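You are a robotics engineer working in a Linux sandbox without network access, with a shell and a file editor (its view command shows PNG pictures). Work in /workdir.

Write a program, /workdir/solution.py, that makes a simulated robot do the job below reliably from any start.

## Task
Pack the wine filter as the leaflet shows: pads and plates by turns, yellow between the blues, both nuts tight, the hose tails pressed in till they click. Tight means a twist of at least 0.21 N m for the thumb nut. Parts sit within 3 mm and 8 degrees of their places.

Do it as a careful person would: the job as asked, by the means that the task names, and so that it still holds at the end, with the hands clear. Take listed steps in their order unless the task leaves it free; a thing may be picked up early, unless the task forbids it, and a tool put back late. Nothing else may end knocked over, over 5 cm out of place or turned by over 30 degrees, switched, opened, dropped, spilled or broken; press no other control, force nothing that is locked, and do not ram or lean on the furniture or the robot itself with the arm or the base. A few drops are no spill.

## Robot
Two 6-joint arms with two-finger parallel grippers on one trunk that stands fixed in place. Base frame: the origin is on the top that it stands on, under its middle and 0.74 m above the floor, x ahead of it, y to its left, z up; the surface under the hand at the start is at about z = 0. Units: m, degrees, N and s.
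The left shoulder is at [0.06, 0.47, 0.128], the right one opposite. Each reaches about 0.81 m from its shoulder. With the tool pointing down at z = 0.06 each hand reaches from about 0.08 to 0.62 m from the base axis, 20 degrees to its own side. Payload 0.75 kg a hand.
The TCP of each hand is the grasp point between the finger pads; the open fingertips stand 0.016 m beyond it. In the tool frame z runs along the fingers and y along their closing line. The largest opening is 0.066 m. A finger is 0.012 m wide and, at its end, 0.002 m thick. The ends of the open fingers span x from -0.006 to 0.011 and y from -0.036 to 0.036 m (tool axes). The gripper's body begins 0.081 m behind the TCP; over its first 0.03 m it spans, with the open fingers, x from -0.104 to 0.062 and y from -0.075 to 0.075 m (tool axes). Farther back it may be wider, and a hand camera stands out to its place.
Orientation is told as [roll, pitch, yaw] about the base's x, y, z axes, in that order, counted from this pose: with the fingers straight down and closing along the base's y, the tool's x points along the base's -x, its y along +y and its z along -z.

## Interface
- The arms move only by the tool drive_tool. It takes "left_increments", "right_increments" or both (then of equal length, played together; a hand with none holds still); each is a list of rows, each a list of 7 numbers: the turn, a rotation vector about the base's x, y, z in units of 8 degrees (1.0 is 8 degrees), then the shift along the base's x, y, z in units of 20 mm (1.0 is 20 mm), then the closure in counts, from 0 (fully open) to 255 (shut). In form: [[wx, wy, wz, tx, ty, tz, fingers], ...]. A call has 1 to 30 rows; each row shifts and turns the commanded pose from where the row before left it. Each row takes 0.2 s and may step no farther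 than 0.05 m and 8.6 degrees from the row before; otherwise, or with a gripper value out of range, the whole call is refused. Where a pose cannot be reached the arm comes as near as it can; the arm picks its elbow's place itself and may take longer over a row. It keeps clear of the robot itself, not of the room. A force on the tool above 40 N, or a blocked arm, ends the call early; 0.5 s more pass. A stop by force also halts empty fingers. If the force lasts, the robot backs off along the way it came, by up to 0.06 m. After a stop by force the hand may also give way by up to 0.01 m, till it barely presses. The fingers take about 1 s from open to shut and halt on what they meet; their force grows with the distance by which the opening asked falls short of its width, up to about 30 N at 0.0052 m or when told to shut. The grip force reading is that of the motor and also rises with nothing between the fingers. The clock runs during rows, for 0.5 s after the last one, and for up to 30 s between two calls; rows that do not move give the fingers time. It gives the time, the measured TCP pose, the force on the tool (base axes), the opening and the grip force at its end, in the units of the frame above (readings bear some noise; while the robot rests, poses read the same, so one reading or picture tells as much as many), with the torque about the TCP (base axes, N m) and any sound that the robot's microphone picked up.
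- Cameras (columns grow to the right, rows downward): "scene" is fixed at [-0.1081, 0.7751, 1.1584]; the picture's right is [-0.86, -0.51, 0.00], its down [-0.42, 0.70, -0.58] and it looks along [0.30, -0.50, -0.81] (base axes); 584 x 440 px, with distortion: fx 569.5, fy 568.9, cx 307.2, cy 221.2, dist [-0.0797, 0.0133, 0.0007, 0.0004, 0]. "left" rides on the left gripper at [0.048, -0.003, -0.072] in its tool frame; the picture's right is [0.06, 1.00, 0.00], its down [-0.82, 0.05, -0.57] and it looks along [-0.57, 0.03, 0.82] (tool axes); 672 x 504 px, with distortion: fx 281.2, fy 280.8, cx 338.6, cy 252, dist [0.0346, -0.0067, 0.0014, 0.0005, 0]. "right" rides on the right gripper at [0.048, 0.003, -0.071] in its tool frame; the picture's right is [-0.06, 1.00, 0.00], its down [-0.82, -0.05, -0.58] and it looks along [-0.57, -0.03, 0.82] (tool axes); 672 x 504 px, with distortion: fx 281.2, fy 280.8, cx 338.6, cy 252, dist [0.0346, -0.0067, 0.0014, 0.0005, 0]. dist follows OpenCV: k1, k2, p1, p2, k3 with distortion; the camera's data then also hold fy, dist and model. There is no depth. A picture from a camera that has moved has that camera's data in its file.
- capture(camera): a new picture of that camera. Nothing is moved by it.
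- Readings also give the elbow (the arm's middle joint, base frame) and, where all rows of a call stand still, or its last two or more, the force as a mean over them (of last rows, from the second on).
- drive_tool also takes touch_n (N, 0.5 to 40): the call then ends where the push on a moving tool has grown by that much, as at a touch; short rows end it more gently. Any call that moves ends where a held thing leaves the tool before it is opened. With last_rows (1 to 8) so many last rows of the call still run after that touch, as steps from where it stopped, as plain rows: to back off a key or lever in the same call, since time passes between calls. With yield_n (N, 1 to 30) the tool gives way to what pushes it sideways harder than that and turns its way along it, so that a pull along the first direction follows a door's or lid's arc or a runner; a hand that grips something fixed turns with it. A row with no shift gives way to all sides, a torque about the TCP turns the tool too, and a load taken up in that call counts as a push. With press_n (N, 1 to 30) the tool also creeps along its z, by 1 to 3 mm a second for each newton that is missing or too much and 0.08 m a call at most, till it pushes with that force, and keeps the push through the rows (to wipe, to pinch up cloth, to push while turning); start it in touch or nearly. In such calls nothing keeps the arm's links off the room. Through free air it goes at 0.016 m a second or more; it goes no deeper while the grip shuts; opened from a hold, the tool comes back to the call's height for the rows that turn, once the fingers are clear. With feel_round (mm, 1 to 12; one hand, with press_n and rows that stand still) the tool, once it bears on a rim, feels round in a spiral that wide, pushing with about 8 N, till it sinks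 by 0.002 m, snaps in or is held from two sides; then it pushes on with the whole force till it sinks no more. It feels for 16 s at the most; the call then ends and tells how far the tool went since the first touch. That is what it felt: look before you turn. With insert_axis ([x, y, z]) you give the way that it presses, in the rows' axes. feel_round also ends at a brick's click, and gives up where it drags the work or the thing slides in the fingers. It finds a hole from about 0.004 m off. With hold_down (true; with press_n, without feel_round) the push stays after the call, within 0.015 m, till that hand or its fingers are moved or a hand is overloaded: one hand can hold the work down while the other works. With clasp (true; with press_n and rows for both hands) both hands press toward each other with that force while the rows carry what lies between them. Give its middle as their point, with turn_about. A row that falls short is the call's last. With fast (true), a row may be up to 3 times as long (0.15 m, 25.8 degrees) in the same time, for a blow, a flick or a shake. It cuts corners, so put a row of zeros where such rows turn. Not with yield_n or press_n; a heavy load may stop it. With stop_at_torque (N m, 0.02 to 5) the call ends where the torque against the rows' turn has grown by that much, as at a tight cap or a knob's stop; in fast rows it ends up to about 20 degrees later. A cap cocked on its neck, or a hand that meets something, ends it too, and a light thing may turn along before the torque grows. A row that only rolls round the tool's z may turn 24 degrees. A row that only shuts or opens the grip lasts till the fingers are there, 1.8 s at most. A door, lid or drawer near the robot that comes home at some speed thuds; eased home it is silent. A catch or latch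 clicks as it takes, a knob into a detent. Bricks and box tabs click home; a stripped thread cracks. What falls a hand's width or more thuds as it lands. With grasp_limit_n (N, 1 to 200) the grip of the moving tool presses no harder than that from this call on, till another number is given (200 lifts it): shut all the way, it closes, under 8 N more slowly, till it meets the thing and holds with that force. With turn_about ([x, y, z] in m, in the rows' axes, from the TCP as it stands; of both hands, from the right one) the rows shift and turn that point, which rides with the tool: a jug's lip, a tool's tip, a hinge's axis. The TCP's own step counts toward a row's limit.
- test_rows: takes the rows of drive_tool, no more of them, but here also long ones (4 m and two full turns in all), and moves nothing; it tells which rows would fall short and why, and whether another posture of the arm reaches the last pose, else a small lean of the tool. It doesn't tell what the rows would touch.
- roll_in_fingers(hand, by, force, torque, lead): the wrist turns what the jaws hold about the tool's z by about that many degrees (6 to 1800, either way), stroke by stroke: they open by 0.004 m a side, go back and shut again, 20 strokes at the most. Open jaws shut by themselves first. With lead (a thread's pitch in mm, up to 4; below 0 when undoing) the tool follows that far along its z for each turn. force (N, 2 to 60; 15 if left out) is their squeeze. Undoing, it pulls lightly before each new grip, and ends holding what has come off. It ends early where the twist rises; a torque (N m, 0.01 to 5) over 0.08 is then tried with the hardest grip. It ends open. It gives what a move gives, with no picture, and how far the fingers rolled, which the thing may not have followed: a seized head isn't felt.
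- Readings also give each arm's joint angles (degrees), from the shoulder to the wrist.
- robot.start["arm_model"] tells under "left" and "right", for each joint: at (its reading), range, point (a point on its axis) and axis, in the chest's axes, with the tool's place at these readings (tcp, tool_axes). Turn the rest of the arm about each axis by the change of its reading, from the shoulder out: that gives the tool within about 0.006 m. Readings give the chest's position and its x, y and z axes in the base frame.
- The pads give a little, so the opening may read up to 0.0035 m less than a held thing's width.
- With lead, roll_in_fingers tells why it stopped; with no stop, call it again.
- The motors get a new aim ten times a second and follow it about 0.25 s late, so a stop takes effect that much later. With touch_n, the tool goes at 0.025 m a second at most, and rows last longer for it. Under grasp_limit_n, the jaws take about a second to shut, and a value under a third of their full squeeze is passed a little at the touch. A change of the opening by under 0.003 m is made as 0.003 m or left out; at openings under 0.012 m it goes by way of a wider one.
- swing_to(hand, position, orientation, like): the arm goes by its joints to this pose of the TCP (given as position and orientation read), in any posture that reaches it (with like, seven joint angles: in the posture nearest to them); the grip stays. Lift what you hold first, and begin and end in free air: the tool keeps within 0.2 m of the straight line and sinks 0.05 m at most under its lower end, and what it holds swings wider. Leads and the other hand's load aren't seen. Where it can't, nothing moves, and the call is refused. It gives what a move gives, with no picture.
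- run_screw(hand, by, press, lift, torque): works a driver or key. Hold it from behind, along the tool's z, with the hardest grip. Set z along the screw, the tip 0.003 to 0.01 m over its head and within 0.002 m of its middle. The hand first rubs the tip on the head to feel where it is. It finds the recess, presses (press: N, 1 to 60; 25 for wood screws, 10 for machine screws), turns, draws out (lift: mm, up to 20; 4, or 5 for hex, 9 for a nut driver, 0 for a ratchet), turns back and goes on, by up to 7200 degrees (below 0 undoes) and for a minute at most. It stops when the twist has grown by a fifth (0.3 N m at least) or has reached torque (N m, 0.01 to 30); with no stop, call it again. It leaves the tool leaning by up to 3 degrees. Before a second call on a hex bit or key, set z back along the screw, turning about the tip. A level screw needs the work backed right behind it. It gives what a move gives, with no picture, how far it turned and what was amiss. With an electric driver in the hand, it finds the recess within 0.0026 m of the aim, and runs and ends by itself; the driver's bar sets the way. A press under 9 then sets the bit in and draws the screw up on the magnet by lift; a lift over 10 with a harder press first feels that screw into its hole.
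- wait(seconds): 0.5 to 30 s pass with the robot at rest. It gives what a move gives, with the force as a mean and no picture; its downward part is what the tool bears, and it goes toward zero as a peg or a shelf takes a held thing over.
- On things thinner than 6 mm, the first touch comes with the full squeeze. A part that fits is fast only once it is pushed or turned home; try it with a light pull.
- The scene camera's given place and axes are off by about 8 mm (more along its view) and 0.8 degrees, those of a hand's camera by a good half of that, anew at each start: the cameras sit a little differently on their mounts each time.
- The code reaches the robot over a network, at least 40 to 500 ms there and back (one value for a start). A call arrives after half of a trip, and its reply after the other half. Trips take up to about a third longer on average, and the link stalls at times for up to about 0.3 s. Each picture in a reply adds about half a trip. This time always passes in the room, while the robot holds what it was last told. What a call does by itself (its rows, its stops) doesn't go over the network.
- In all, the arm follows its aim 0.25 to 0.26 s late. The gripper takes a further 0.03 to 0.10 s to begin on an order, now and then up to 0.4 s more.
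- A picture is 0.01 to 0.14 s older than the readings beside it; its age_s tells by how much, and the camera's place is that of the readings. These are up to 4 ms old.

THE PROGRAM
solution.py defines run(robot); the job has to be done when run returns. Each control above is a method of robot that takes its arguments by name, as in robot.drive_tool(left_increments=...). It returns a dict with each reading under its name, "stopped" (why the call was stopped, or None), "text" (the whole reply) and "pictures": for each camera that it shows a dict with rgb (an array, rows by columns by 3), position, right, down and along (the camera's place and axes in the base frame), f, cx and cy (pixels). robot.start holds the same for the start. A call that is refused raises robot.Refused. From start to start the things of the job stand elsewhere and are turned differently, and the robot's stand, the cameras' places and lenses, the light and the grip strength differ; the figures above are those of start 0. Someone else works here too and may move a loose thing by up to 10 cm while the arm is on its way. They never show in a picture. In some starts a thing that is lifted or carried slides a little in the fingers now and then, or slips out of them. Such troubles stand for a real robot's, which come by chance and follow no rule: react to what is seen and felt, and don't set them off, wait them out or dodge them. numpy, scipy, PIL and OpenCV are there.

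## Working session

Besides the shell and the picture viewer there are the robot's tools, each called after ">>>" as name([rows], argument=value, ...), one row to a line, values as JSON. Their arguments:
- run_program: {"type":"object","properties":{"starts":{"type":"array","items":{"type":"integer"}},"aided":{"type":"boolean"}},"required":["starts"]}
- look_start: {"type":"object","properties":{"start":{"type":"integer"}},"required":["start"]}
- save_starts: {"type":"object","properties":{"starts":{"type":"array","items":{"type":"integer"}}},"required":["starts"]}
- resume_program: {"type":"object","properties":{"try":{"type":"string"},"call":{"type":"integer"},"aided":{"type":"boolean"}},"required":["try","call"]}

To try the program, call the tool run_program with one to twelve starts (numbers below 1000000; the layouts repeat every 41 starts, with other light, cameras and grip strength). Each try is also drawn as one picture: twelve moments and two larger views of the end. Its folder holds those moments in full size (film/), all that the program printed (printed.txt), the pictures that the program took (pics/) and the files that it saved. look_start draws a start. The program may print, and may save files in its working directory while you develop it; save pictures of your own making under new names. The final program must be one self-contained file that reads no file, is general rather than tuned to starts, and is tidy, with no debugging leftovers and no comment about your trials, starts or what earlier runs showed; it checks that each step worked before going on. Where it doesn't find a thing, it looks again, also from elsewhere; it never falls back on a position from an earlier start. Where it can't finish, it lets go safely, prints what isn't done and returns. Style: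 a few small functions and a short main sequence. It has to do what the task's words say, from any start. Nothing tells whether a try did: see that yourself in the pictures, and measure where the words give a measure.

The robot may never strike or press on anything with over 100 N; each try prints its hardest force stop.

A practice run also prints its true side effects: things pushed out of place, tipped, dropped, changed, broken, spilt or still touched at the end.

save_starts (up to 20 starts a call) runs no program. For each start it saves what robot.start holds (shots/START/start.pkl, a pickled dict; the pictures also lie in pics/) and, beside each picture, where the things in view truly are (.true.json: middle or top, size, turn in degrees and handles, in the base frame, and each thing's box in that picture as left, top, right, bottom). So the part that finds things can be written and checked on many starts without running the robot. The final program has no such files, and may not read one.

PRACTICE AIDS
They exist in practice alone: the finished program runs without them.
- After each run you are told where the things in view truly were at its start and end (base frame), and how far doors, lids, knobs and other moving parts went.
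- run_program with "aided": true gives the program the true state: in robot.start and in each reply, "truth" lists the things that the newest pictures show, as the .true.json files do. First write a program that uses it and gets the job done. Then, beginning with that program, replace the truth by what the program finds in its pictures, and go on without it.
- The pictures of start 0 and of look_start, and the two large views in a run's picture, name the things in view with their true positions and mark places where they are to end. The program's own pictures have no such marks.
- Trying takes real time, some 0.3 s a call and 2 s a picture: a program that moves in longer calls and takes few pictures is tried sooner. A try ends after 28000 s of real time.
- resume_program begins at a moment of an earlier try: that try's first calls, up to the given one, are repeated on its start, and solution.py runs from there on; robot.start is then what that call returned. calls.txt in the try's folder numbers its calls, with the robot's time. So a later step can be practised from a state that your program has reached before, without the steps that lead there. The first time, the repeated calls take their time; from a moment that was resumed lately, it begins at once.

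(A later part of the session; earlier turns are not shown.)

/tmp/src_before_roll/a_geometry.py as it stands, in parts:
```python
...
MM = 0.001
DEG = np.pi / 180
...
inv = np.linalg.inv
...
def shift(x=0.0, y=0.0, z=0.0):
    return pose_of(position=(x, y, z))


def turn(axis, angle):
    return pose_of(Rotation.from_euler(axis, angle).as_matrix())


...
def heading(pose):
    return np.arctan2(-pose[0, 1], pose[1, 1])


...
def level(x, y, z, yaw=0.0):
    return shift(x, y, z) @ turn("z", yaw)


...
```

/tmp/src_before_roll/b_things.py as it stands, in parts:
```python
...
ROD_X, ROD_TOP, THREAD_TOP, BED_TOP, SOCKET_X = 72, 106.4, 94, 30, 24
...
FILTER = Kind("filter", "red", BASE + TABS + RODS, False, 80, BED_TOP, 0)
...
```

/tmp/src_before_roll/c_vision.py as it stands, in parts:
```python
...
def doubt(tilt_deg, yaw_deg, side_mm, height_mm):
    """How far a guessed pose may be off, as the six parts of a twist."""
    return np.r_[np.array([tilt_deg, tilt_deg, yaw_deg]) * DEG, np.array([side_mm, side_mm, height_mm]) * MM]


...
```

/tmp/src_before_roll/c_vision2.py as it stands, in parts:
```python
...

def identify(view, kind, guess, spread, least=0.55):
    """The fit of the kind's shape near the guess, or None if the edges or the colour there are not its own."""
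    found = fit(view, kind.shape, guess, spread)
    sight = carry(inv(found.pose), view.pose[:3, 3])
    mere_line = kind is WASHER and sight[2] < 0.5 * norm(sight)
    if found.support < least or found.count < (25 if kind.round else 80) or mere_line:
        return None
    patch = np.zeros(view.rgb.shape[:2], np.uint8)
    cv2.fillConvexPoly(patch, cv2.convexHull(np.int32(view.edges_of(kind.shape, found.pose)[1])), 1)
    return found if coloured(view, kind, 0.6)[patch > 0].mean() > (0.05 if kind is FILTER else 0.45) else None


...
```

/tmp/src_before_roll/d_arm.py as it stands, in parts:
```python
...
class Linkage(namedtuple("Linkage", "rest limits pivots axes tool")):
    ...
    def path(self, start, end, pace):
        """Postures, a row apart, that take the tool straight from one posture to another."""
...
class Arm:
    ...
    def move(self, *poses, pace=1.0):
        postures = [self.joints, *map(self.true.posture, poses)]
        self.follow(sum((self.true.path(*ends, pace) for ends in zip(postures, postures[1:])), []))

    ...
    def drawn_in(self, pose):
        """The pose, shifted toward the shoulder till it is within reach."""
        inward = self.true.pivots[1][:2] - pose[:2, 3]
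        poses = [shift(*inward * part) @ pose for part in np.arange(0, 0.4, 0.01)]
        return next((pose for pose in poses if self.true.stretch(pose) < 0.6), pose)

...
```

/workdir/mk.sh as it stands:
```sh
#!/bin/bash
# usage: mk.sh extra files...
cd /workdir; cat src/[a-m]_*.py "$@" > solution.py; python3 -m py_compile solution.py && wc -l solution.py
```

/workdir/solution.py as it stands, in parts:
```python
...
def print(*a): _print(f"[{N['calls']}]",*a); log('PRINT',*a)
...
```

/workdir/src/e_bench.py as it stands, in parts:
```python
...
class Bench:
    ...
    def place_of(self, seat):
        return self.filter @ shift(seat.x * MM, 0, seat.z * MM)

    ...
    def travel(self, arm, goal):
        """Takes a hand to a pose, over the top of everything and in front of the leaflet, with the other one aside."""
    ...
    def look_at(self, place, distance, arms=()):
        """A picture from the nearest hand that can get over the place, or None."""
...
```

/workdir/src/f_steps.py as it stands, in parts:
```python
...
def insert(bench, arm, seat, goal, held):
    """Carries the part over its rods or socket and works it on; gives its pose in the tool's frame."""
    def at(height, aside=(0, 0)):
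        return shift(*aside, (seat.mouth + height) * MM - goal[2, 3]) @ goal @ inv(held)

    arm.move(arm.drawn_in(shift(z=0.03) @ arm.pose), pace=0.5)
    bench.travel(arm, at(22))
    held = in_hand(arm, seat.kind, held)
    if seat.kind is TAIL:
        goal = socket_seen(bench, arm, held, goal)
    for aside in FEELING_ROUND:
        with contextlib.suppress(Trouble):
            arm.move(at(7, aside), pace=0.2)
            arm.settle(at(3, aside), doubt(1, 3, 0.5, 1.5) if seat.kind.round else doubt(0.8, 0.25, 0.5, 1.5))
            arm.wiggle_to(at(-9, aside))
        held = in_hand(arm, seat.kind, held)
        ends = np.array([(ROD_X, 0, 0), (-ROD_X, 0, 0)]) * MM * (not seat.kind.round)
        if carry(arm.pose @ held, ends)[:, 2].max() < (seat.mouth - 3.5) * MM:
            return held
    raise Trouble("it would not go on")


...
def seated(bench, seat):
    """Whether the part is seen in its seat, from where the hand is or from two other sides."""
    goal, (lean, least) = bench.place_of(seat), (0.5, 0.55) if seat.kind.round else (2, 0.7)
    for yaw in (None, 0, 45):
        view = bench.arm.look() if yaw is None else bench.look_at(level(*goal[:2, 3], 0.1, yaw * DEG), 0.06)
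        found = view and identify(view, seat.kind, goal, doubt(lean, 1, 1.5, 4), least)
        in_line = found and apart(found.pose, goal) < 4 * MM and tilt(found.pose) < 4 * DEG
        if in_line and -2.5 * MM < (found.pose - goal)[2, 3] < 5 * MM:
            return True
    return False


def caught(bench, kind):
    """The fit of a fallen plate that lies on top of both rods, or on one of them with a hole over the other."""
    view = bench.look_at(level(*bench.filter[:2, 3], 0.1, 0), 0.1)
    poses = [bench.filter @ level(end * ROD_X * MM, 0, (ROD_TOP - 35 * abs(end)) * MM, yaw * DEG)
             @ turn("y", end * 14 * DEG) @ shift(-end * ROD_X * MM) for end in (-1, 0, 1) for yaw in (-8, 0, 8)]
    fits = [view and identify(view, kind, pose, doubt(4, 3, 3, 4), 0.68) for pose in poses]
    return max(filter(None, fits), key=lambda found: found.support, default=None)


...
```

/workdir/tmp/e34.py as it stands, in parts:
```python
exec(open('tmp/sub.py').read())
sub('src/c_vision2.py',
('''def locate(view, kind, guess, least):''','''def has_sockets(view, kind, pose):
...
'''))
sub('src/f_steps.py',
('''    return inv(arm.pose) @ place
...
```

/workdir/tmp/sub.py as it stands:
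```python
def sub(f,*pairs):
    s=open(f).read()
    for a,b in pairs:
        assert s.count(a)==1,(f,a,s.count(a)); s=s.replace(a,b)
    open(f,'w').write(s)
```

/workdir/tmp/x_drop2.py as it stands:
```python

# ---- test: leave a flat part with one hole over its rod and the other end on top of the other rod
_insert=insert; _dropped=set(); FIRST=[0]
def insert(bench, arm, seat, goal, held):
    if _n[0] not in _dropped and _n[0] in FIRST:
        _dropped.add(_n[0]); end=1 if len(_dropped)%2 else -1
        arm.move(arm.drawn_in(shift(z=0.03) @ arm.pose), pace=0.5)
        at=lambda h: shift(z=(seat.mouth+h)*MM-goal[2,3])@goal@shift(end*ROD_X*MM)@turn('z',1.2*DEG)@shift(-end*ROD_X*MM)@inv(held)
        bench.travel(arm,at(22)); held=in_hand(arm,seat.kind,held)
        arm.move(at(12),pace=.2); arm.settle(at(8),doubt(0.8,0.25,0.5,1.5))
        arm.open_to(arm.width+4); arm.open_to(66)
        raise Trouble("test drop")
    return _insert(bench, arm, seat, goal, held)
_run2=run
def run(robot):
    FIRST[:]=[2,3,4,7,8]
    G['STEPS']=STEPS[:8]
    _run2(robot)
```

```bash
cd /workdir; python3 - <<'E'
import sys; sys.path.insert(0,'tmp')
from sub import sub
sub('src/c_vision2.py',
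('def identify(view, kind, guess, spread, least=0.55):','def identify(view, kind, guess, spread, least=0.55, share=0.45):'),
('(0.05 if kind is FILTER else 0.45) else None','(0.05 if kind is FILTER else share) else None'))
sub('src/f_steps.py',
('''    goal, (lean, least) = bench.place_of(seat), (0.5, 0.55) if seat.kind.round else (2, 0.7)
''','''    goal = bench.place_of(seat)
    lean, least, share = (0.5, 0.55, 0.45) if seat.kind.round else (2, 0.68, 0.75)
'''),
('doubt(lean, 1, 1.5, 4), least)','doubt(lean, 1, 1.5, 4), least, share)'),
('''    view = bench.look_at(level(*bench.filter[:2, 3], 0.1, 0), 0.1)
    poses = [bench.filter @ level(end * ROD_X * MM, 0, (ROD_TOP - 35 * abs(end)) * MM, yaw * DEG)
             @ turn("y", end * 14 * DEG) @ shift(-end * ROD_X * MM) for end in (-1, 0, 1) for yaw in (-8, 0, 8)]
    fits = [view and identify(view, kind, pose, doubt(4, 3, 3, 4), 0.68) for pose in poses]
''','''    view, slope = bench.look_at(level(*bench.filter[:2, 3], 0.1, 0), 0.1), (24 - 1.2 * kind.thickness) * DEG
    poses = [bench.filter @ level(x, 0, ROD_TOP * MM, yaw * DEG) @ turn("y", -np.sign(x) * slope) @ shift(-x)
             for x in (ROD_X * MM, 0, -ROD_X * MM) for yaw in (-8, 0, 8)]
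    fits = [view and identify(view, kind, pose, doubt(5, 3, 3, 4), 0.64) for pose in poses]
'''.replace('level(x, 0, ROD_TOP * MM, yaw * DEG) @ turn("y", -np.sign(x) * slope) @ shift(-x)\n             for','level(x, 0, ROD_TOP * MM - 2 * abs(x) * slope, yaw * DEG) @ turn("y", np.sign(x) * slope)\n             @ shift(-x) for')),
('''    arm.move(arm.drawn_in(shift(z=0.03) @ arm.pose), pace=0.5)
    bench.travel(arm, at(22))
''','''    part = arm.pose @ held
    upright = part if seat.kind.round else level(*part[:3, 3], heading(part))
    arm.move(arm.drawn_in(shift(z=0.03) @ upright @ inv(held)), pace=0.5)
    bench.travel(arm, at(22))
'''))
E
sed -n '/^def seated/,/^def draw_nearer/p' src/f_steps.py; ./mk.sh tmp/x_log.py tmp/x_drop2.py
```

```text
def seated(bench, seat):
    """Whether the part is seen in its seat, from where the hand is or from two other sides."""
    goal = bench.place_of(seat)
    lean, least, share = (0.5, 0.55, 0.45) if seat.kind.round else (2, 0.68, 0.75)
    for yaw in (None, 0, 45):
        view = bench.arm.look() if yaw is None else bench.look_at(level(*goal[:2, 3], 0.1, yaw * DEG), 0.06)
        found = view and identify(view, seat.kind, goal, doubt(lean, 1, 1.5, 4), least, share)
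        in_line = found and apart(found.pose, goal) < 4 * MM and tilt(found.pose) < 4 * DEG
        if in_line and -2.5 * MM < (found.pose - goal)[2, 3] < 5 * MM:
            return True
    return False


def caught(bench, kind):
    """The fit of a fallen plate that lies on top of both rods, or on one of them with a hole over the other."""
    view, slope = bench.look_at(level(*bench.filter[:2, 3], 0.1, 0), 0.1), (24 - 1.2 * kind.thickness) * DEG
    poses = [bench.filter @ level(x, 0, ROD_TOP * MM - 2 * abs(x) * slope, yaw * DEG) @ turn("y", np.sign(x) * slope)
             @ shift(-x) for x in (ROD_X * MM, 0, -ROD_X * MM) for yaw in (-8, 0, 8)]
    fits = [view and identify(view, kind, pose, doubt(5, 3, 3, 4), 0.64) for pose in poses]
    return max(filter(None, fits), key=lambda found: found.support, default=None)


def draw_nearer(bench, kind, place):
1228 solution.py
```

>>> run_program(starts=[8,9,10], aided=true)

```text
start 8: the program ran to its end; ended at 933 s after 460 calls; force stops 0; side effects: none; picture: runs/042_start8/film.png
truly, at the start (base frame, m): filter pad middle [0.26, 0.365, 0.018], turned -74.0 degrees; blue filter plate middle [0.149, -0.21, 0.02], turned -68.0 degrees; filter pad middle [0.344, 0.388, 0.018], turned -74.0 degrees; yellow filter plate middle [0.311, -0.146, 0.02], turned -68.0 degrees; filter pad middle [0.428, 0.412, 0.018], turned -74.0 degrees; blue filter plate middle [0.23, -0.178, 0.02], turned -68.0 degrees; filter pad middle [0.511, 0.436, 0.018], turned -74.0 degrees; pressure plate middle [0.392, -0.115, 0.028], turned -68.0 degrees; thick washer middle [0.158, 0.16, 0.018], turned -102.0 degrees; thick washer middle [0.126, 0.011, 0.018], turned -102.0 degrees; thumb nut middle [0.17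, 0.217, 0.016], turned -102.0 degrees; hose tail middle [0.147, 0.109, 0.033], turned -102.0 degrees; thumb nut middle [0.113, -0.045, 0.016], turned -102.0 degrees; hose tail middle [0.137, 0.062, 0.033], turned -102.0 degrees; pad rest middle [0.386, 0.4, 0.008], turned -74.0 degrees; plate rest middle [0.271, -0.162, 0.008], turned -68.0 degrees
truly, at the end (base frame, m): filter pad middle [0.289, 0.113, 0.032], turned -78.0 degrees; blue filter plate middle [0.289, 0.114, 0.038], turned -79.0 degrees; filter pad middle [0.289, 0.113, 0.044], turned -79.0 degrees; yellow filter plate middle [0.289, 0.114, 0.05], turned -79.0 degrees; filter pad middle [0.289, 0.113, 0.068], turned -79.0 degrees; blue filter plate middle [0.289, 0.112, 0.062], turned -79.0 degrees; filter pad middle [0.287, 0.113, 0.056], turned -79.0 degrees; pressure plate middle [0.286, 0.11, 0.106], turned -77.0 degrees; thick washer middle [0.158, 0.16, 0.018], turned -102.0 degrees; thick washer middle [0.126, 0.011, 0.018], turned -102.0 degrees; thumb nut middle [0.17, 0.217, 0.016], turned -102.0 degrees; hose tail middle [0.147, 0.109, 0.033], turned -102.0 degrees; thumb nut middle [0.113, -0.045, 0.016], turned -102.0 degrees; hose tail middle [0.137, 0.062, 0.033], turned -102.0 degrees; pad rest middle [0.386, 0.4, 0.008], turned -74.0 degrees; plate rest middle [0.27, -0.163, 0.008], turned -68.0 degrees
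[74] blue filter plate: test drop
[134] filter pad: test drop
[186] yellow filter plate: test drop
[303] filter pad: test drop
[355] pressure plate: test drop
[456] Stopped: no pressure plate is to be seen. Not done: put_on pressure plate

start 9: the program ran to its end; ended at 811 s after 431 calls; force stops 0; side effects: none; picture: runs/042_start9/film.png
truly, at the start (base frame, m): filter pad middle [0.24, 0.344, 0.018], turned -105.0 degrees; blue filter plate middle [0.186, -0.311, 0.02], turned -73.0 degrees; filter pad middle [0.324, 0.322, 0.018], turned -105.0 degrees; yellow filter plate middle [0.352, -0.261, 0.02], turned -73.0 degrees; filter pad middle [0.408, 0.3, 0.018], turned -105.0 degrees; blue filter plate middle [0.269, -0.286, 0.02], turned -73.0 degrees; filter pad middle [0.492, 0.278, 0.018], turned -105.0 degrees; pressure plate middle [0.436, -0.236, 0.028], turned -73.0 degrees; thick washer middle [0.237, 0.114, 0.018], turned -96.0 degrees; thick washer middle [0.22, -0.037, 0.018], turned -96.0 degrees; thumb nut middle [0.244, 0.172, 0.016], turned -96.0 degrees; hose tail middle [0.231, 0.062, 0.033], turned -96.0 degrees; thumb nut middle [0.203, -0.104, 0.016], turned -50.0 degrees; hose tail middle [0.226, 0.015, 0.033], turned -96.0 degrees; fittings block middle [0.229, 0.039, 0.01], turned -96.0 degrees; pad rest middle [0.366, 0.311, 0.008], turned -105.0 degrees
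truly, at the end (base frame, m): filter pad middle [0.338, 0.031, 0.032], turned -92.0 degrees; blue filter plate middle [0.338, 0.029, 0.038], turned 88.0 degrees; filter pad middle [0.339, 0.031, 0.044], turned -92.0 degrees; yellow filter plate middle [0.339, 0.03, 0.05], turned -92.0 degrees; filter pad middle [0.339, 0.03, 0.056], turned -92.0 degrees; blue filter plate middle [0.338, 0.03, 0.062], turned -93.0 degrees; filter pad middle [0.339, 0.031, 0.068], turned -92.0 degrees; pressure plate middle [0.338, 0.03, 0.082], turned -92.0 degrees; thick washer middle [0.237, 0.114, 0.018], turned -96.0 degrees; thick washer middle [0.22, -0.037, 0.018], turned -96.0 degrees; thumb nut middle [0.244, 0.172, 0.016], turned -96.0 degrees; hose tail middle [0.231, 0.062, 0.033], turned -96.0 degrees; thumb nut middle [0.203, -0.104, 0.016], turned -50.0 degrees; hose tail middle [0.226, 0.015, 0.033], turned -96.0 degrees; plate rest middle [0.31, -0.273, 0.008], turned -73.0 degrees; pad rest middle [0.366, 0.311, 0.008], turned -105.0 degrees
[72] blue filter plate: test drop
[127] filter pad: test drop
[180] yellow filter plate: test drop
[196] yellow filter plate: it is not where it was seen
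[321] filter pad: test drop
[336] filter pad: it is not where it was seen
[396] pressure plate: test drop
[429] The filter is packed.

start 10: the program ran to its end; ended at 747 s after 385 calls; force stops 0; side effects: none; picture: runs/042_start10/film.png
truly, at the start (base frame, m): filter pad middle [0.223, 0.343, 0.018], turned -113.0 degrees; blue filter plate middle [0.099, -0.251, 0.02], turned -100.0 degrees; filter pad middle [0.303, 0.308, 0.018], turned -113.0 degrees; yellow filter plate middle [0.271, -0.28, 0.02], turned -100.0 degrees; filter pad middle [0.383, 0.273, 0.018], turned -113.0 degrees; blue filter plate middle [0.185, -0.266, 0.02], turned -100.0 degrees; filter pad middle [0.463, 0.239, 0.018], turned -113.0 degrees; pressure plate middle [0.357, -0.295, 0.028], turned -100.0 degrees; thick washer middle [0.173, 0.087, 0.018], turned -86.0 degrees; thick washer middle [0.182, -0.065, 0.018], turned -86.0 degrees; thumb nut middle [0.169, 0.144, 0.016], turned -86.0 degrees; hose tail middle [0.176, 0.035, 0.033], turned -86.0 degrees; thumb nut middle [0.178, -0.137, 0.016], turned -138.0 degrees; hose tail middle [0.179, -0.013, 0.033], turned -86.0 degrees; pad rest middle [0.343, 0.291, 0.008], turned -113.0 degrees; fittings block middle [0.177, 0.011, 0.01], turned -86.0 degrees
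truly, at the end (base frame, m): filter pad middle [0.318, -0.009, 0.032], turned -99.0 degrees; blue filter plate middle [0.317, -0.01, 0.062], turned -99.0 degrees; filter pad middle [0.317, -0.009, 0.044], turned -99.0 degrees; yellow filter plate middle [0.318, -0.009, 0.05], turned -99.0 degrees; filter pad middle [0.318, -0.009, 0.056], turned -99.0 degrees; blue filter plate middle [0.318, -0.009, 0.038], turned -99.0 degrees; filter pad middle [0.317, -0.01, 0.068], turned -99.0 degrees; pressure plate middle [0.318, -0.01, 0.082], turned -98.0 degrees; thick washer middle [0.173, 0.087, 0.018], turned -86.0 degrees; thick washer middle [0.182, -0.065, 0.018], turned -86.0 degrees; thumb nut middle [0.169, 0.144, 0.016], turned -86.0 degrees; hose tail middle [0.176, 0.035, 0.033], turned -86.0 degrees; thumb nut middle [0.178, -0.137, 0.016], turned -138.0 degrees; hose tail middle [0.179, -0.013, 0.033], turned -86.0 degrees; plate rest middle [0.228, -0.273, 0.008], turned -100.0 degrees; pad rest middle [0.343, 0.291, 0.008], turned -113.0 degrees
[80] blue filter plate: test drop
[139] filter pad: test drop
[186] yellow filter plate: test drop
[292] filter pad: test drop
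[348] pressure plate: test drop
[383] The filter is packed.
```

```bash
cd /workdir; awk '/STEP 7/{f=1} f' runs/042_start8/log.txt | grep caught | grep -o "s0\.[0-9]*" | sort | tail -2; sed -i 's/doubt(5, 3, 3, 4), 0.64)/doubt(5, 3, 3, 4), 0.58)/' src/f_steps.py; ./mk.sh; awk 'length>120' solution.py; grep -n "open(\|pickle\|truth" solution.py; python3 -m pyflakes solution.py 2>/dev/null; cp solution.py /tmp/final_v2.py; python3 -c "print([s%41 for s in (40,7001,12345,23456,34567,45678,56789,67890,78901,89012,90123,314159)])"
```

```text
s0.62
s0.63
1140 solution.py
[40, 31, 4, 4, 4, 4, 4, 35, 17, 1, 5, 17]
```

>>> run_program(starts=[40,7001,12345,23456,34567,45679,56791,67890,78901,89012,90125,314162])

```text
start 40: the program ran to its end; ended at 1169 s after 652 calls; force stops 1, the hardest at 40 N; side effects: none; picture: runs/043_start40/film.png
truly, at the start (base frame, m): filter pad middle [0.326, 0.273, 0.018], turned -102.0 degrees; blue filter plate middle [0.033, -0.212, 0.02], turned -125.0 degrees; filter pad middle [0.411, 0.255, 0.018], turned -102.0 degrees; yellow filter plate middle [0.176, -0.312, 0.02], turned -125.0 degrees; filter pad middle [0.496, 0.236, 0.018], turned -102.0 degrees; blue filter plate middle [0.104, -0.262, 0.02], turned -125.0 degrees; filter pad middle [0.581, 0.218, 0.018], turned -102.0 degrees; pressure plate middle [0.247, -0.362, 0.028], turned -125.0 degrees; thick washer middle [0.218, 0.084, 0.018], turned -104.0 degrees; thick washer middle [0.181, -0.064, 0.018], turned -104.0 degrees; thumb nut middle [0.259, 0.138, 0.013], turned 123.0 degrees; hose tail middle [0.205, 0.033, 0.033], turned -104.0 degrees; thumb nut middle [0.167, -0.12, 0.016], turned -104.0 degrees; hose tail middle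 [0.194, -0.013, 0.033], turned -104.0 degrees; leaflet middle [0.527, -0.179, 0.133], turned -111.0 degrees; pad rest middle [0.453, 0.245, 0.008], turned -102.0 degrees
truly, at the end (base frame, m): filter pad middle [0.294, -0.01, 0.032], turned -104.0 degrees; blue filter plate middle [0.295, -0.009, 0.062], turned -104.0 degrees; filter pad middle [0.294, -0.01, 0.044], turned -104.0 degrees; yellow filter plate middle [0.294, -0.01, 0.05], turned -104.0 degrees; filter pad middle [0.294, -0.01, 0.056], turned -104.0 degrees; blue filter plate middle [0.295, -0.009, 0.038], turned -104.0 degrees; filter pad middle [0.294, -0.01, 0.068], turned -104.0 degrees; pressure plate middle [0.295, -0.011, 0.082], turned -104.0 degrees; thick washer middle [0.312, 0.06, 0.084], turned -108.0 degrees; thick washer middle [0.276, -0.08, 0.084], turned -108.0 degrees; thumb nut middle [0.311, 0.06, 0.094], turned -160.0 degrees; hose tail middle [0.3, 0.013, 0.107], turned -107.0 degrees; thumb nut middle [0.277, -0.079, 0.094], turned -78.0 degrees; hose tail middle [0.289, -0.034, 0.107], turned -105.0 degrees; plate rest middle [0.14, -0.287, 0.008], turned -125.0 degrees; pad rest middle [0.453, 0.245, 0.008], turned -102.0 degrees
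thumb nut: it had to be drawn off what it leant on
thumb nut: tight at 0.39 N m
thumb nut: tight at 0.35 N m
The filter is packed.

start 7001: the program ran to its end; ended at 1325 s after 687 calls; force stops 0; side effects: none; picture: runs/043_start7001/film.png
truly, at the start (base frame, m): filter pad middle [0.387, 0.282, 0.018], turned -90.0 degrees; blue filter plate middle [0.116, -0.222, 0.02], turned -85.0 degrees; filter pad middle [0.474, 0.282, 0.018], turned -90.0 degrees; yellow filter plate middle [0.289, -0.206, 0.02], turned -85.0 degrees; filter pad middle [0.561, 0.282, 0.018], turned -90.0 degrees; blue filter plate middle [0.202, -0.214, 0.02], turned -85.0 degrees; filter pad middle [0.648, 0.282, 0.018], turned -90.0 degrees; pressure plate middle [0.376, -0.198, 0.028], turned -85.0 degrees; thick washer middle [0.219, 0.148, 0.018], turned -95.0 degrees; thick washer middle [0.205, -0.003, 0.018], turned -95.0 degrees; thumb nut middle [0.206, 0.216, 0.016], turned 163.0 degrees; hose tail middle [0.214, 0.097, 0.033], turned -95.0 degrees; thumb nut middle [0.2, -0.061, 0.016], turned -95.0 degrees; hose tail middle [0.21, 0.049, 0.033], turned -95.0 degrees; fittings block middle [0.212, 0.073, 0.01], turned -95.0 degrees; plate rest middle [0.246, -0.21, 0.008], turned -85.0 degrees
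truly, at the end (base frame, m): filter pad middle [0.343, 0.055, 0.032], turned -95.0 degrees; blue filter plate middle [0.343, 0.055, 0.038], turned 85.0 degrees; filter pad middle [0.343, 0.055, 0.044], turned -95.0 degrees; yellow filter plate middle [0.343, 0.054, 0.05], turned -95.0 degrees; filter pad middle [0.343, 0.056, 0.056], turned -95.0 degrees; blue filter plate middle [0.343, 0.054, 0.062], turned -95.0 degrees; filter pad middle [0.342, 0.054, 0.068], turned -95.0 degrees; pressure plate middle [0.343, 0.055, 0.082], turned -95.0 degrees; thick washer middle [0.35, 0.126, 0.084], turned -98.0 degrees; thick washer middle [0.336, -0.017, 0.084], turned -94.0 degrees; thumb nut middle [0.35, 0.127, 0.094], turned 175.0 degrees; hose tail middle [0.345, 0.079, 0.107], turned -94.0 degrees; thumb nut middle [0.336, -0.017, 0.094], turned -93.0 degrees; hose tail middle [0.34, 0.031, 0.107], turned -105.0 degrees; plate rest middle [0.246, -0.21, 0.008], turned -85.0 degrees; pad rest middle [0.518, 0.282, 0.008], turned -90.0 degrees
filter pad: it had to be drawn nearer
thumb nut: tight at 0.34 N m
thumb nut: tight at 0.34 N m
The filter is packed.

start 12345: the program ran to its end; ended at 1160 s after 622 calls; force stops 0; side effects: none; picture: runs/043_start12345/film.png
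truly, at the start (base frame, m): filter pad middle [0.283, 0.299, 0.018], turned -94.0 degrees; blue filter plate middle [0.151, -0.245, 0.02], turned -98.0 degrees; filter pad middle [0.37, 0.292, 0.018], turned -94.0 degrees; yellow filter plate middle [0.324, -0.268, 0.02], turned -98.0 degrees; filter pad middle [0.457, 0.286, 0.018], turned -94.0 degrees; blue filter plate middle [0.237, -0.257, 0.02], turned -98.0 degrees; filter pad middle [0.544, 0.279, 0.018], turned -94.0 degrees; pressure plate middle [0.415, -0.251, 0.028], turned -103.0 degrees; thick washer middle [0.192, 0.114, 0.018], turned -82.0 degrees; thick washer middle [0.213, -0.037, 0.018], turned -82.0 degrees; thumb nut middle [0.185, 0.171, 0.016], turned -82.0 degrees; hose tail middle [0.199, 0.062, 0.033], turned -82.0 degrees; thumb nut middle [0.21, -0.111, 0.016], turned -72.0 degrees; hose tail middle [0.206, 0.015, 0.033], turned -82.0 degrees; plate rest middle [0.28, -0.262, 0.008], turned -98.0 degrees; fittings block middle [0.202, 0.039, 0.01], turned -82.0 degrees
truly, at the end (base frame, m): filter pad middle [0.342, 0.03, 0.032], turned -100.0 degrees; blue filter plate middle [0.343, 0.029, 0.038], turned -100.0 degrees; filter pad middle [0.342, 0.029, 0.044], turned -100.0 degrees; yellow filter plate middle [0.342, 0.028, 0.05], turned -100.0 degrees; filter pad middle [0.342, 0.029, 0.056], turned -100.0 degrees; blue filter plate middle [0.343, 0.029, 0.062], turned -100.0 degrees; filter pad middle [0.343, 0.028, 0.068], turned -100.0 degrees; pressure plate middle [0.343, 0.028, 0.082], turned -100.0 degrees; thick washer middle [0.355, 0.099, 0.084], turned -79.0 degrees; thumb nut middle [0.355, 0.1, 0.094], turned -53.0 degrees; hose tail middle [0.347, 0.052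, 0.107], turned -74.0 degrees; thumb nut middle [0.33, -0.042, 0.094], turned -47.0 degrees; hose tail middle [0.339, 0.005, 0.107], turned -78.0 degrees; plate rest middle [0.281, -0.262, 0.008], turned -98.0 degrees; pad rest middle [0.414, 0.289, 0.008], turned -94.0 degrees; fittings block middle [0.202, 0.04, 0.01], turned -82.0 degrees
thumb nut: tight at 0.35 N m
thumb nut: tight at 0.35 N m
The filter is packed.

start 23456: the program ran to its end; ended at 1124 s after 614 calls; force stops 0; side effects: none; picture: runs/043_start23456/film.png
truly, at the start (base frame, m): filter pad middle [0.283, 0.299, 0.018], turned -94.0 degrees; blue filter plate middle [0.151, -0.245, 0.02], turned -98.0 degrees; filter pad middle [0.37, 0.292, 0.018], turned -94.0 degrees; yellow filter plate middle [0.324, -0.268, 0.02], turned -98.0 degrees; filter pad middle [0.457, 0.286, 0.018], turned -94.0 degrees; blue filter plate middle [0.237, -0.256, 0.02], turned -98.0 degrees; filter pad middle [0.544, 0.279, 0.018], turned -94.0 degrees; pressure plate middle [0.415, -0.251, 0.028], turned -103.0 degrees; thick washer middle [0.192, 0.114, 0.018], turned -82.0 degrees; thick washer middle [0.213, -0.037, 0.018], turned -82.0 degrees; thumb nut middle [0.185, 0.171, 0.016], turned -82.0 degrees; hose tail middle [0.199, 0.062, 0.033], turned -82.0 degrees; thumb nut middle [0.21, -0.111, 0.016], turned -72.0 degrees; hose tail middle [0.206, 0.015, 0.033], turned -82.0 degrees; plate rest middle [0.28, -0.262, 0.008], turned -98.0 degrees; fittings block middle [0.202, 0.039, 0.01], turned -82.0 degrees
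truly, at the end (base frame, m): filter pad middle [0.342, 0.029, 0.032], turned -100.0 degrees; blue filter plate middle [0.342, 0.03, 0.038], turned -100.0 degrees; filter pad middle [0.342, 0.03, 0.044], turned -100.0 degrees; yellow filter plate middle [0.342, 0.028, 0.05], turned -100.0 degrees; filter pad middle [0.342, 0.029, 0.056], turned -100.0 degrees; blue filter plate middle [0.343, 0.029, 0.062], turned -99.0 degrees; filter pad middle [0.342, 0.028, 0.068], turned -99.0 degrees; pressure plate middle [0.342, 0.029, 0.082], turned -99.0 degrees; thick washer middle [0.355, 0.1, 0.084], turned -79.0 degrees; thumb nut middle [0.355, 0.1, 0.094], turned -85.0 degrees; hose tail middle [0.346, 0.053, 0.107], turned -73.0 degrees; thumb nut middle [0.33, -0.042, 0.094], turned -71.0 degrees; hose tail middle [0.338, 0.006, 0.107], turned -76.0 degrees; plate rest middle [0.28, -0.262, 0.008], turned -98.0 degrees; pad rest middle [0.414, 0.289, 0.008], turned -94.0 degrees; fittings block middle [0.202, 0.041, 0.01], turned -82.0 degrees
thumb nut: tight at 0.33 N m
thumb nut: tight at 0.35 N m
The filter is packed.

start 34567: the program ran to its end; ended at 1129 s after 632 calls; force stops 0; side effects: none; picture: runs/043_start34567/film.png
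truly, at the start (base frame, m): filter pad middle [0.283, 0.299, 0.018], turned -94.0 degrees; blue filter plate middle [0.151, -0.245, 0.02], turned -98.0 degrees; filter pad middle [0.37, 0.292, 0.018], turned -94.0 degrees; yellow filter plate middle [0.324, -0.268, 0.02], turned -98.0 degrees; filter pad middle [0.457, 0.286, 0.018], turned -94.0 degrees; blue filter plate middle [0.237, -0.257, 0.02], turned -98.0 degrees; filter pad middle [0.544, 0.279, 0.018], turned -94.0 degrees; pressure plate middle [0.415, -0.251, 0.028], turned -103.0 degrees; thick washer middle [0.192, 0.114, 0.018], turned -82.0 degrees; thick washer middle [0.213, -0.037, 0.018], turned -82.0 degrees; thumb nut middle [0.185, 0.171, 0.016], turned -82.0 degrees; hose tail middle [0.199, 0.062, 0.033], turned -82.0 degrees; thumb nut middle [0.21, -0.111, 0.016], turned -72.0 degrees; hose tail middle [0.206, 0.015, 0.033], turned -82.0 degrees; pad rest middle [0.414, 0.289, 0.008], turned -94.0 degrees; fittings block middle [0.202, 0.039, 0.01], turned -82.0 degrees
truly, at the end (base frame, m): filter pad middle [0.342, 0.03, 0.032], turned -99.0 degrees; blue filter plate middle [0.343, 0.029, 0.038], turned -99.0 degrees; filter pad middle [0.342, 0.03, 0.044], turned -100.0 degrees; yellow filter plate middle [0.343, 0.029, 0.05], turned -99.0 degrees; filter pad middle [0.342, 0.029, 0.056], turned -100.0 degrees; blue filter plate middle [0.343, 0.03, 0.062], turned -100.0 degrees; filter pad middle [0.343, 0.028, 0.068], turned -100.0 degrees; pressure plate middle [0.343, 0.028, 0.082], turned -100.0 degrees; thick washer middle [0.355, 0.1, 0.084], turned -80.0 degrees; thumb nut middle [0.355, 0.1, 0.094], turned -56.0 degrees; hose tail middle [0.347, 0.052, 0.107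], turned -80.0 degrees; thumb nut middle [0.33, -0.042, 0.094], turned -61.0 degrees; hose tail middle [0.339, 0.005, 0.107], turned -73.0 degrees; plate rest middle [0.281, -0.262, 0.008], turned -98.0 degrees; pad rest middle [0.414, 0.289, 0.008], turned -94.0 degrees; fittings block middle [0.202, 0.04, 0.01], turned -82.0 degrees
thumb nut: stopped in row 4 (right hand): the held thing left the tool; the commanded pose is now the measured one
thumb nut: tight at 0.34 N m
thumb nut: tight at 0.34 N m
The filter is packed.

start 45679: the program ran to its end; ended at 1307 s after 691 calls; force stops 0; side effects: none; picture: runs/043_start45679/film.png
truly, at the start (base frame, m): filter pad middle [0.357, 0.298, 0.018], turned -92.0 degrees; blue filter plate middle [0.163, -0.266, 0.02], turned -94.0 degrees; filter pad middle [0.444, 0.295, 0.018], turned -92.0 degrees; yellow filter plate middle [0.336, -0.277, 0.02], turned -94.0 degrees; filter pad middle [0.531, 0.292, 0.018], turned -92.0 degrees; blue filter plate middle [0.25, -0.271, 0.02], turned -94.0 degrees; filter pad middle [0.618, 0.289, 0.018], turned -92.0 degrees; pressure plate middle [0.423, -0.283, 0.028], turned -94.0 degrees; thick washer middle [0.212, 0.101, 0.018], turned -106.0 degrees; thick washer middle [0.17, -0.045, 0.018], turned -106.0 degrees; thumb nut middle [0.228, 0.157, 0.016], turned -106.0 degrees; hose tail middle [0.198, 0.051, 0.033], turned -106.0 degrees; thumb nut middle [0.154, -0.101, 0.016], turned -106.0 degrees; hose tail middle [0.184, 0.005, 0.033], turned -106.0 degrees; plate rest middle [0.293, -0.274, 0.008], turned -94.0 degrees; fittings block middle [0.191, 0.028, 0.01], turned -106.0 degrees
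truly, at the end (base frame, m): filter pad middle [0.34, 0.002, 0.032], turned -98.0 degrees; blue filter plate middle [0.339, 0.002, 0.038], turned -98.0 degrees; filter pad middle [0.338, 0.002, 0.044], turned -98.0 degrees; yellow filter plate middle [0.338, 0.002, 0.049], turned -98.0 degrees; filter pad middle [0.339, 0.001, 0.055], turned -98.0 degrees; blue filter plate middle [0.339, 0.002, 0.061], turned -99.0 degrees; filter pad middle [0.338, 0.0, 0.067], turned -99.0 degrees; pressure plate middle [0.338, 0.001, 0.081], turned -98.0 degrees; thick washer middle [0.35, 0.072, 0.083], turned -108.0 degrees; thumb nut middle [0.349, 0.072, 0.093], turned 174.0 degrees; hose tail middle [0.342, 0.025, 0.107], turned -109.0 degrees; thumb nut middle [0.328, -0.07, 0.093], turned 173.0 degrees; hose tail middle [0.335, -0.023, 0.107], turned -104.0 degrees; plate rest middle [0.293, -0.274, 0.008], turned -94.0 degrees; pad rest middle [0.488, 0.293, 0.008], turned -92.0 degrees; fittings block middle [0.191, 0.026, 0.01], turned -106.0 degrees
thumb nut: tight at 0.33 N m
thumb nut: tight at 0.34 N m
The filter is packed.

start 56791: the program ran to its end; ended at 1112 s after 590 calls; force stops 0; side effects: none; picture: runs/043_start56791/film.png
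truly, at the start (base frame, m): filter pad middle [0.229, 0.258, 0.018], turned -90.0 degrees; blue filter plate middle [0.205, -0.326, 0.02], turned -81.0 degrees; filter pad middle [0.316, 0.257, 0.018], turned -90.0 degrees; yellow filter plate middle [0.376, -0.298, 0.02], turned -81.0 degrees; filter pad middle [0.403, 0.257, 0.018], turned -90.0 degrees; blue filter plate middle [0.29, -0.312, 0.02], turned -81.0 degrees; filter pad middle [0.49, 0.256, 0.018], turned -90.0 degrees; pressure plate middle [0.462, -0.284, 0.028], turned -81.0 degrees; thick washer middle [0.234, 0.056, 0.018], turned -82.0 degrees; thick washer middle [0.256, -0.094, 0.018], turned -82.0 degrees; thumb nut middle [0.226, 0.114, 0.016], turned -82.0 degrees; hose tail middle [0.242, 0.005, 0.033], turned -82.0 degrees; thumb nut middle [0.265, -0.152, 0.016], turned -82.0 degrees; hose tail middle [0.249, -0.043, 0.033], turned -82.0 degrees; fittings block middle [0.245, -0.019, 0.01], turned -82.0 degrees; pad rest middle [0.36, 0.257, 0.008], turned -90.0 degrees
truly, at the end (base frame, m): filter pad middle [0.357, 0.006, 0.032], turned -92.0 degrees; blue filter plate middle [0.357, 0.006, 0.038], turned 89.0 degrees; filter pad middle [0.357, 0.007, 0.044], turned -92.0 degrees; yellow filter plate middle [0.356, 0.007, 0.05], turned -91.0 degrees; filter pad middle [0.356, 0.005, 0.056], turned -92.0 degrees; blue filter plate middle [0.357, 0.007, 0.062], turned -92.0 degrees; filter pad middle [0.356, 0.005, 0.068], turned -92.0 degrees; pressure plate middle [0.357, 0.006, 0.082], turned -92.0 degrees; thick washer middle [0.355, -0.066, 0.084], turned -79.0 degrees; thick washer middle [0.359, 0.077, 0.084], turned -72.0 degrees; thumb nut middle [0.359, 0.078,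 0.094], turned -56.0 degrees; hose tail middle [0.358, 0.03, 0.107], turned -79.0 degrees; thumb nut middle [0.355, -0.066, 0.094], turned -52.0 degrees; hose tail middle [0.356, -0.018, 0.107], turned -102.0 degrees; plate rest middle [0.333, -0.305, 0.008], turned -81.0 degrees; pad rest middle [0.36, 0.257, 0.008], turned -90.0 degrees
thumb nut: tight at 0.34 N m
thumb nut: tight at 0.36 N m
The filter is packed.

start 67890: the program ran to its end; ended at 1403 s after 637 calls; force stops 0; side effects: none; picture: runs/043_start67890/film.png
truly, at the start (base frame, m): filter pad middle [0.108, 0.263, 0.018], turned -93.0 degrees; blue filter plate middle [0.328, -0.365, 0.02], turned -83.0 degrees; filter pad middle [0.195, 0.258, 0.018], turned -93.0 degrees; yellow filter plate middle [0.501, -0.345, 0.02], turned -83.0 degrees; filter pad middle [0.281, 0.253, 0.018], turned -93.0 degrees; blue filter plate middle [0.414, -0.355, 0.02], turned -83.0 degrees; filter pad middle [0.368, 0.247, 0.018], turned -93.0 degrees; pressure plate middle [0.587, -0.335, 0.028], turned -83.0 degrees; thick washer middle [0.244, 0.042, 0.018], turned -77.0 degrees; thick washer middle [0.278, -0.106, 0.018], turned -77.0 degrees; thumb nut middle [0.231, 0.099, 0.016], turned -77.0 degrees; hose tail middle [0.256, -0.009, 0.033], turned -77.0 degrees; thumb nut middle [0.291, -0.163, 0.016], turned -77.0 degrees; hose tail middle [0.266, -0.055, 0.033], turned -77.0 degrees; fittings block middle [0.261, -0.032, 0.01], turned -77.0 degrees; pad rest middle [0.238, 0.255, 0.008], turned -93.0 degrees
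truly, at the end (base frame, m): filter pad middle [0.366, -0.035, 0.032], turned 98.0 degrees; blue filter plate middle [0.366, -0.034, 0.038], turned -82.0 degrees; filter pad middle [0.367, -0.035, 0.044], turned -82.0 degrees; yellow filter plate middle [0.366, -0.035, 0.05], turned -82.0 degrees; filter pad middle [0.366, -0.034, 0.056], turned -82.0 degrees; blue filter plate middle [0.367, -0.034, 0.062], turned -82.0 degrees; filter pad middle [0.367, -0.035, 0.068], turned -82.0 degrees; pressure plate middle [0.366, -0.035, 0.082], turned -82.0 degrees; thick washer middle [0.357, 0.036, 0.084], turned -72.0 degrees; thick washer middle [0.376, -0.106, 0.084], turned -74.0 degrees; thumb nut middle [0.377, -0.106, 0.094], turned -65.0 degrees; hose tail middle [0.363, -0.011, 0.107], turned -126.0 degrees; thumb nut middle [0.357, 0.036, 0.094], turned -21.0 degrees; hose tail middle [0.37, -0.059, 0.107], turned -72.0 degrees; pad rest middle [0.238, 0.255, 0.008], turned -93.0 degrees; plate rest middle [0.457, -0.35, 0.008], turned -83.0 degrees
thumb nut: tight at 0.35 N m
thumb nut: tight at 0.35 N m
The filter is packed.

start 78901: the program ran to its end; ended at 1265 s after 647 calls; force stops 0; side effects: none; picture: runs/043_start78901/film.png
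truly, at the start (base frame, m): filter pad middle [0.257, 0.327, 0.018], turned -94.0 degrees; blue filter plate middle [0.211, -0.274, 0.02], turned -91.0 degrees; filter pad middle [0.344, 0.321, 0.018], turned -94.0 degrees; yellow filter plate middle [0.385, -0.278, 0.02], turned -91.0 degrees; filter pad middle [0.431, 0.314, 0.018], turned -94.0 degrees; blue filter plate middle [0.298, -0.276, 0.02], turned -91.0 degrees; filter pad middle [0.517, 0.308, 0.018], turned -94.0 degrees; pressure plate middle [0.455, -0.299, 0.028], turned -92.0 degrees; thick washer middle [0.152, 0.138, 0.018], turned -66.0 degrees; thick washer middle [0.213, -0.001, 0.018], turned -66.0 degrees; thumb nut middle [0.118, 0.187, 0.016], turned -148.0 degrees; hose tail middle [0.173, 0.09, 0.033], turned -66.0 degrees; thumb nut middle [0.237, -0.054, 0.016], turned -66.0 degrees; hose tail middle [0.193, 0.046, 0.033], turned -66.0 degrees; plate rest middle [0.342, -0.277, 0.008], turned -91.0 degrees; fittings block middle [0.183, 0.068, 0.01], turned -66.0 degrees
truly, at the end (base frame, m): filter pad middle [0.322, 0.039, 0.032], turned -93.0 degrees; blue filter plate middle [0.323, 0.039, 0.038], turned -93.0 degrees; filter pad middle [0.323, 0.04, 0.044], turned -93.0 degrees; yellow filter plate middle [0.323, 0.04, 0.05], turned -93.0 degrees; filter pad middle [0.323, 0.039, 0.056], turned -93.0 degrees; blue filter plate middle [0.323, 0.04, 0.062], turned -93.0 degrees; filter pad middle [0.323, 0.039, 0.068], turned -93.0 degrees; pressure plate middle [0.323, 0.039, 0.082], turned -93.0 degrees; thick washer middle [0.326, 0.111, 0.084], turned -72.0 degrees; thick washer middle [0.319, -0.032, 0.084], turned -71.0 degrees; thumb nut middle [0.319, -0.032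, 0.094], turned -118.0 degrees; hose tail middle [0.322, 0.015, 0.107], turned -67.0 degrees; thumb nut middle [0.326, 0.111, 0.094], turned -46.0 degrees; hose tail middle [0.324, 0.063, 0.107], turned -71.0 degrees; plate rest middle [0.342, -0.277, 0.008], turned -91.0 degrees; pad rest middle [0.387, 0.317, 0.008], turned -94.0 degrees
pressure plate: stopped in row 7 (right hand): the held thing left the tool; the commanded pose is now the measured one
thumb nut: tight at 0.35 N m
thumb nut: tight at 0.35 N m
The filter is packed.

start 89012: the program ran to its end; ended at 1009 s after 585 calls; force stops 0; side effects: none; picture: runs/043_start89012/film.png
truly, at the start (base frame, m): filter pad middle [0.271, 0.466, 0.018], turned -123.0 degrees; blue filter plate middle [0.11, -0.205, 0.02], turned -84.0 degrees; filter pad middle [0.344, 0.419, 0.018], turned -123.0 degrees; yellow filter plate middle [0.283, -0.188, 0.02], turned -84.0 degrees; filter pad middle [0.417, 0.372, 0.018], turned -123.0 degrees; blue filter plate middle [0.197, -0.196, 0.02], turned -84.0 degrees; filter pad middle [0.49, 0.324, 0.018], turned -123.0 degrees; pressure plate middle [0.37, -0.179, 0.028], turned -84.0 degrees; thick washer middle [0.236, 0.159, 0.018], turned -114.0 degrees; thick washer middle [0.175, 0.02, 0.018], turned -114.0 degrees; thumb nut middle [0.259, 0.212, 0.016], turned -114.0 degrees; hose tail middle [0.215, 0.111, 0.033], turned -114.0 degrees; thumb nut middle [0.151, -0.033, 0.016], turned -114.0 degrees; hose tail middle [0.196, 0.067, 0.033], turned -114.0 degrees; fittings block middle [0.205, 0.089, 0.01], turned -114.0 degrees; plate rest middle [0.24, -0.192, 0.008], turned -84.0 degrees
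truly, at the end (base frame, m): filter pad middle [0.34, 0.096, 0.032], turned -100.0 degrees; blue filter plate middle [0.341, 0.095, 0.062], turned 80.0 degrees; filter pad middle [0.341, 0.094, 0.044], turned -100.0 degrees; yellow filter plate middle [0.341, 0.094, 0.05], turned -100.0 degrees; filter pad middle [0.341, 0.095, 0.056], turned -100.0 degrees; blue filter plate middle [0.341, 0.095, 0.038], turned -100.0 degrees; filter pad middle [0.341, 0.096, 0.068], turned -100.0 degrees; pressure plate middle [0.34, 0.096, 0.082], turned -99.0 degrees; thick washer middle [0.353, 0.166, 0.084], turned -110.0 degrees; thick washer middle [0.328, 0.025, 0.084], turned -108.0 degrees; thumb nut middle [0.353, 0.166, 0.094], turned -80.0 degrees; hose tail middle [0.344, 0.119, 0.107], turned -107.0 degrees; thumb nut middle [0.328, 0.024, 0.094], turned -78.0 degrees; hose tail middle [0.336, 0.072, 0.107], turned -112.0 degrees; pad rest middle [0.38, 0.395, 0.008], turned -123.0 degrees; plate rest middle [0.24, -0.192, 0.008], turned -84.0 degrees
thumb nut: tight at 0.35 N m
thumb nut: tight at 0.34 N m
The filter is packed.

start 90125: the program ran to its end; ended at 1184 s after 629 calls; force stops 0; side effects: none; picture: runs/043_start90125/film.png
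truly, at the start (base frame, m): filter pad middle [0.271, 0.363, 0.018], turned -84.0 degrees; blue filter plate middle [0.123, -0.233, 0.02], turned -82.0 degrees; filter pad middle [0.358, 0.372, 0.018], turned -84.0 degrees; yellow filter plate middle [0.296, -0.209, 0.02], turned -82.0 degrees; filter pad middle [0.445, 0.38, 0.018], turned -84.0 degrees; blue filter plate middle [0.21, -0.221, 0.02], turned -82.0 degrees; filter pad middle [0.531, 0.389, 0.018], turned -84.0 degrees; pressure plate middle [0.382, -0.197, 0.028], turned -82.0 degrees; thick washer middle [0.266, 0.172, 0.018], turned -104.0 degrees; thick washer middle [0.23, 0.025, 0.018], turned -104.0 degrees; thumb nut middle [0.252, 0.223, 0.013], turned -127.0 degrees; hose tail middle [0.254, 0.122, 0.033], turned -104.0 degrees; thumb nut middle [0.201, -0.043, 0.016], turned -39.0 degrees; hose tail middle [0.242, 0.075, 0.033], turned -104.0 degrees; pad rest middle [0.401, 0.376, 0.008], turned -84.0 degrees; fittings block middle [0.248, 0.099, 0.01], turned -104.0 degrees
truly, at the end (base frame, m): filter pad middle [0.344, 0.084, 0.032], turned -101.0 degrees; blue filter plate middle [0.345, 0.084, 0.038], turned 80.0 degrees; yellow filter plate middle [0.343, 0.084, 0.05], turned -100.0 degrees; filter pad middle [0.345, 0.083, 0.056], turned -100.0 degrees; blue filter plate middle [0.345, 0.084, 0.062], turned -100.0 degrees; filter pad middle [0.344, 0.083, 0.068], turned -100.0 degrees; pressure plate middle [0.344, 0.084, 0.082], turned -100.0 degrees; thick washer middle [0.356, 0.155, 0.084], turned -109.0 degrees; thumb nut middle [0.357, 0.155, 0.094], turned -99.0 degrees; hose tail middle [0.348, 0.108, 0.107], turned -109.0 degrees; thumb nut middle [0.331, 0.013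, 0.094], turned -13.0 degrees; hose tail middle [0.34, 0.06, 0.107], turned -109.0 degrees; pad rest middle [0.401, 0.376, 0.008], turned -84.0 degrees; plate rest middle [0.253, -0.215, 0.008], turned -82.0 degrees; fittings block middle [0.247, 0.101, 0.01], turned -104.0 degrees
thumb nut: tight at 0.34 N m
thumb nut: tight at 0.34 N m
The filter is packed.

start 314162: the program ran to its end; ended at 1080 s after 620 calls; force stops 0; side effects: none; picture: runs/043_start314162/film.png
truly, at the start (base frame, m): filter pad middle [0.247, 0.304, 0.018], turned -104.0 degrees; blue filter plate middle [0.235, -0.29, 0.02], turned -95.0 degrees; filter pad middle [0.331, 0.283, 0.018], turned -104.0 degrees; yellow filter plate middle [0.408, -0.305, 0.02], turned -95.0 degrees; filter pad middle [0.416, 0.262, 0.018], turned -104.0 degrees; blue filter plate middle [0.321, -0.298, 0.02], turned -95.0 degrees; filter pad middle [0.5, 0.241, 0.018], turned -104.0 degrees; pressure plate middle [0.495, -0.313, 0.028], turned -95.0 degrees; thick washer middle [0.222, 0.082, 0.018], turned -77.0 degrees; thick washer middle [0.255, -0.066, 0.018], turned -77.0 degrees; thumb nut middle [0.209, 0.139, 0.016], turned -77.0 degrees; hose tail middle [0.233, 0.031, 0.033], turned -77.0 degrees; thumb nut middle [0.276, -0.111, 0.016], turned 21.0 degrees; hose tail middle [0.244, -0.016, 0.033], turned -77.0 degrees; pad rest middle [0.374, 0.273, 0.008], turned -104.0 degrees; fittings block middle [0.238, 0.008, 0.01], turned -77.0 degrees
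truly, at the end (base frame, m): filter pad middle [0.368, 0.012, 0.032], turned -91.0 degrees; blue filter plate middle [0.368, 0.012, 0.038], turned -90.0 degrees; filter pad middle [0.367, 0.013, 0.044], turned -91.0 degrees; yellow filter plate middle [0.368, 0.012, 0.05], turned -91.0 degrees; filter pad middle [0.368, 0.011, 0.056], turned -90.0 degrees; blue filter plate middle [0.369, 0.012, 0.062], turned -91.0 degrees; filter pad middle [0.369, 0.013, 0.068], turned -91.0 degrees; pressure plate middle [0.368, 0.012, 0.082], turned -91.0 degrees; thick washer middle [0.368, -0.06, 0.084], turned -72.0 degrees; thick washer middle [0.368, 0.085, 0.084], turned -74.0 degrees; thumb nut middle [0.369, 0.084, 0.094], turned -48.0 degrees; hose tail middle [0.368, 0.036, 0.107], turned -72.0 degrees; thumb nut middle [0.367, -0.06, 0.094], turned 43.0 degrees; hose tail middle [0.368, -0.012, 0.107], turned -74.0 degrees; plate rest middle [0.365, -0.301, 0.008], turned -95.0 degrees; pad rest middle [0.374, 0.273, 0.008], turned -104.0 degrees
thumb nut: tight at 0.37 N m
thumb nut: tight at 0.33 N m
The filter is packed.
```

```bash
cd /workdir; cmp solution.py /tmp/final_v2.py && echo same; ls runs/043_start40 runs/043_start40/film; grep -iv "drive_tool$\|capture$" runs/043_start40/calls.txt | head; python3 - <<'E'
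import cv2,glob,numpy as np
ims=[]
for d in sorted(glob.glob('runs/043_*')):
    fs=sorted(glob.glob(d+'/film/*.png')); im=cv2.imread(fs[-1]); im=cv2.resize(im,(480,int(480*im.shape[0]/im.shape[1])),interpolation=cv2.INTER_AREA)
    cv2.putText(im,d[9:],(5,20),0,.7,(255,255,0),2); ims.append(im)
cv2.imwrite('tmp/ends043.png',np.vstack([np.hstack(ims[i:i+4]) for i in (0,4,8)]))
E
```

```text
same
runs/043_start40:
calls.txt
film
film.png
pics
printed.txt
solution.py

runs/043_start40/film:
00_0s.png
01_42s.png
02_86s.png
03_129s.png
04_185s.png
05_260s.png
06_410s.png
07_577s.png
08_755s.png
09_888s.png
10_1051s.png
11_1169s.png
```

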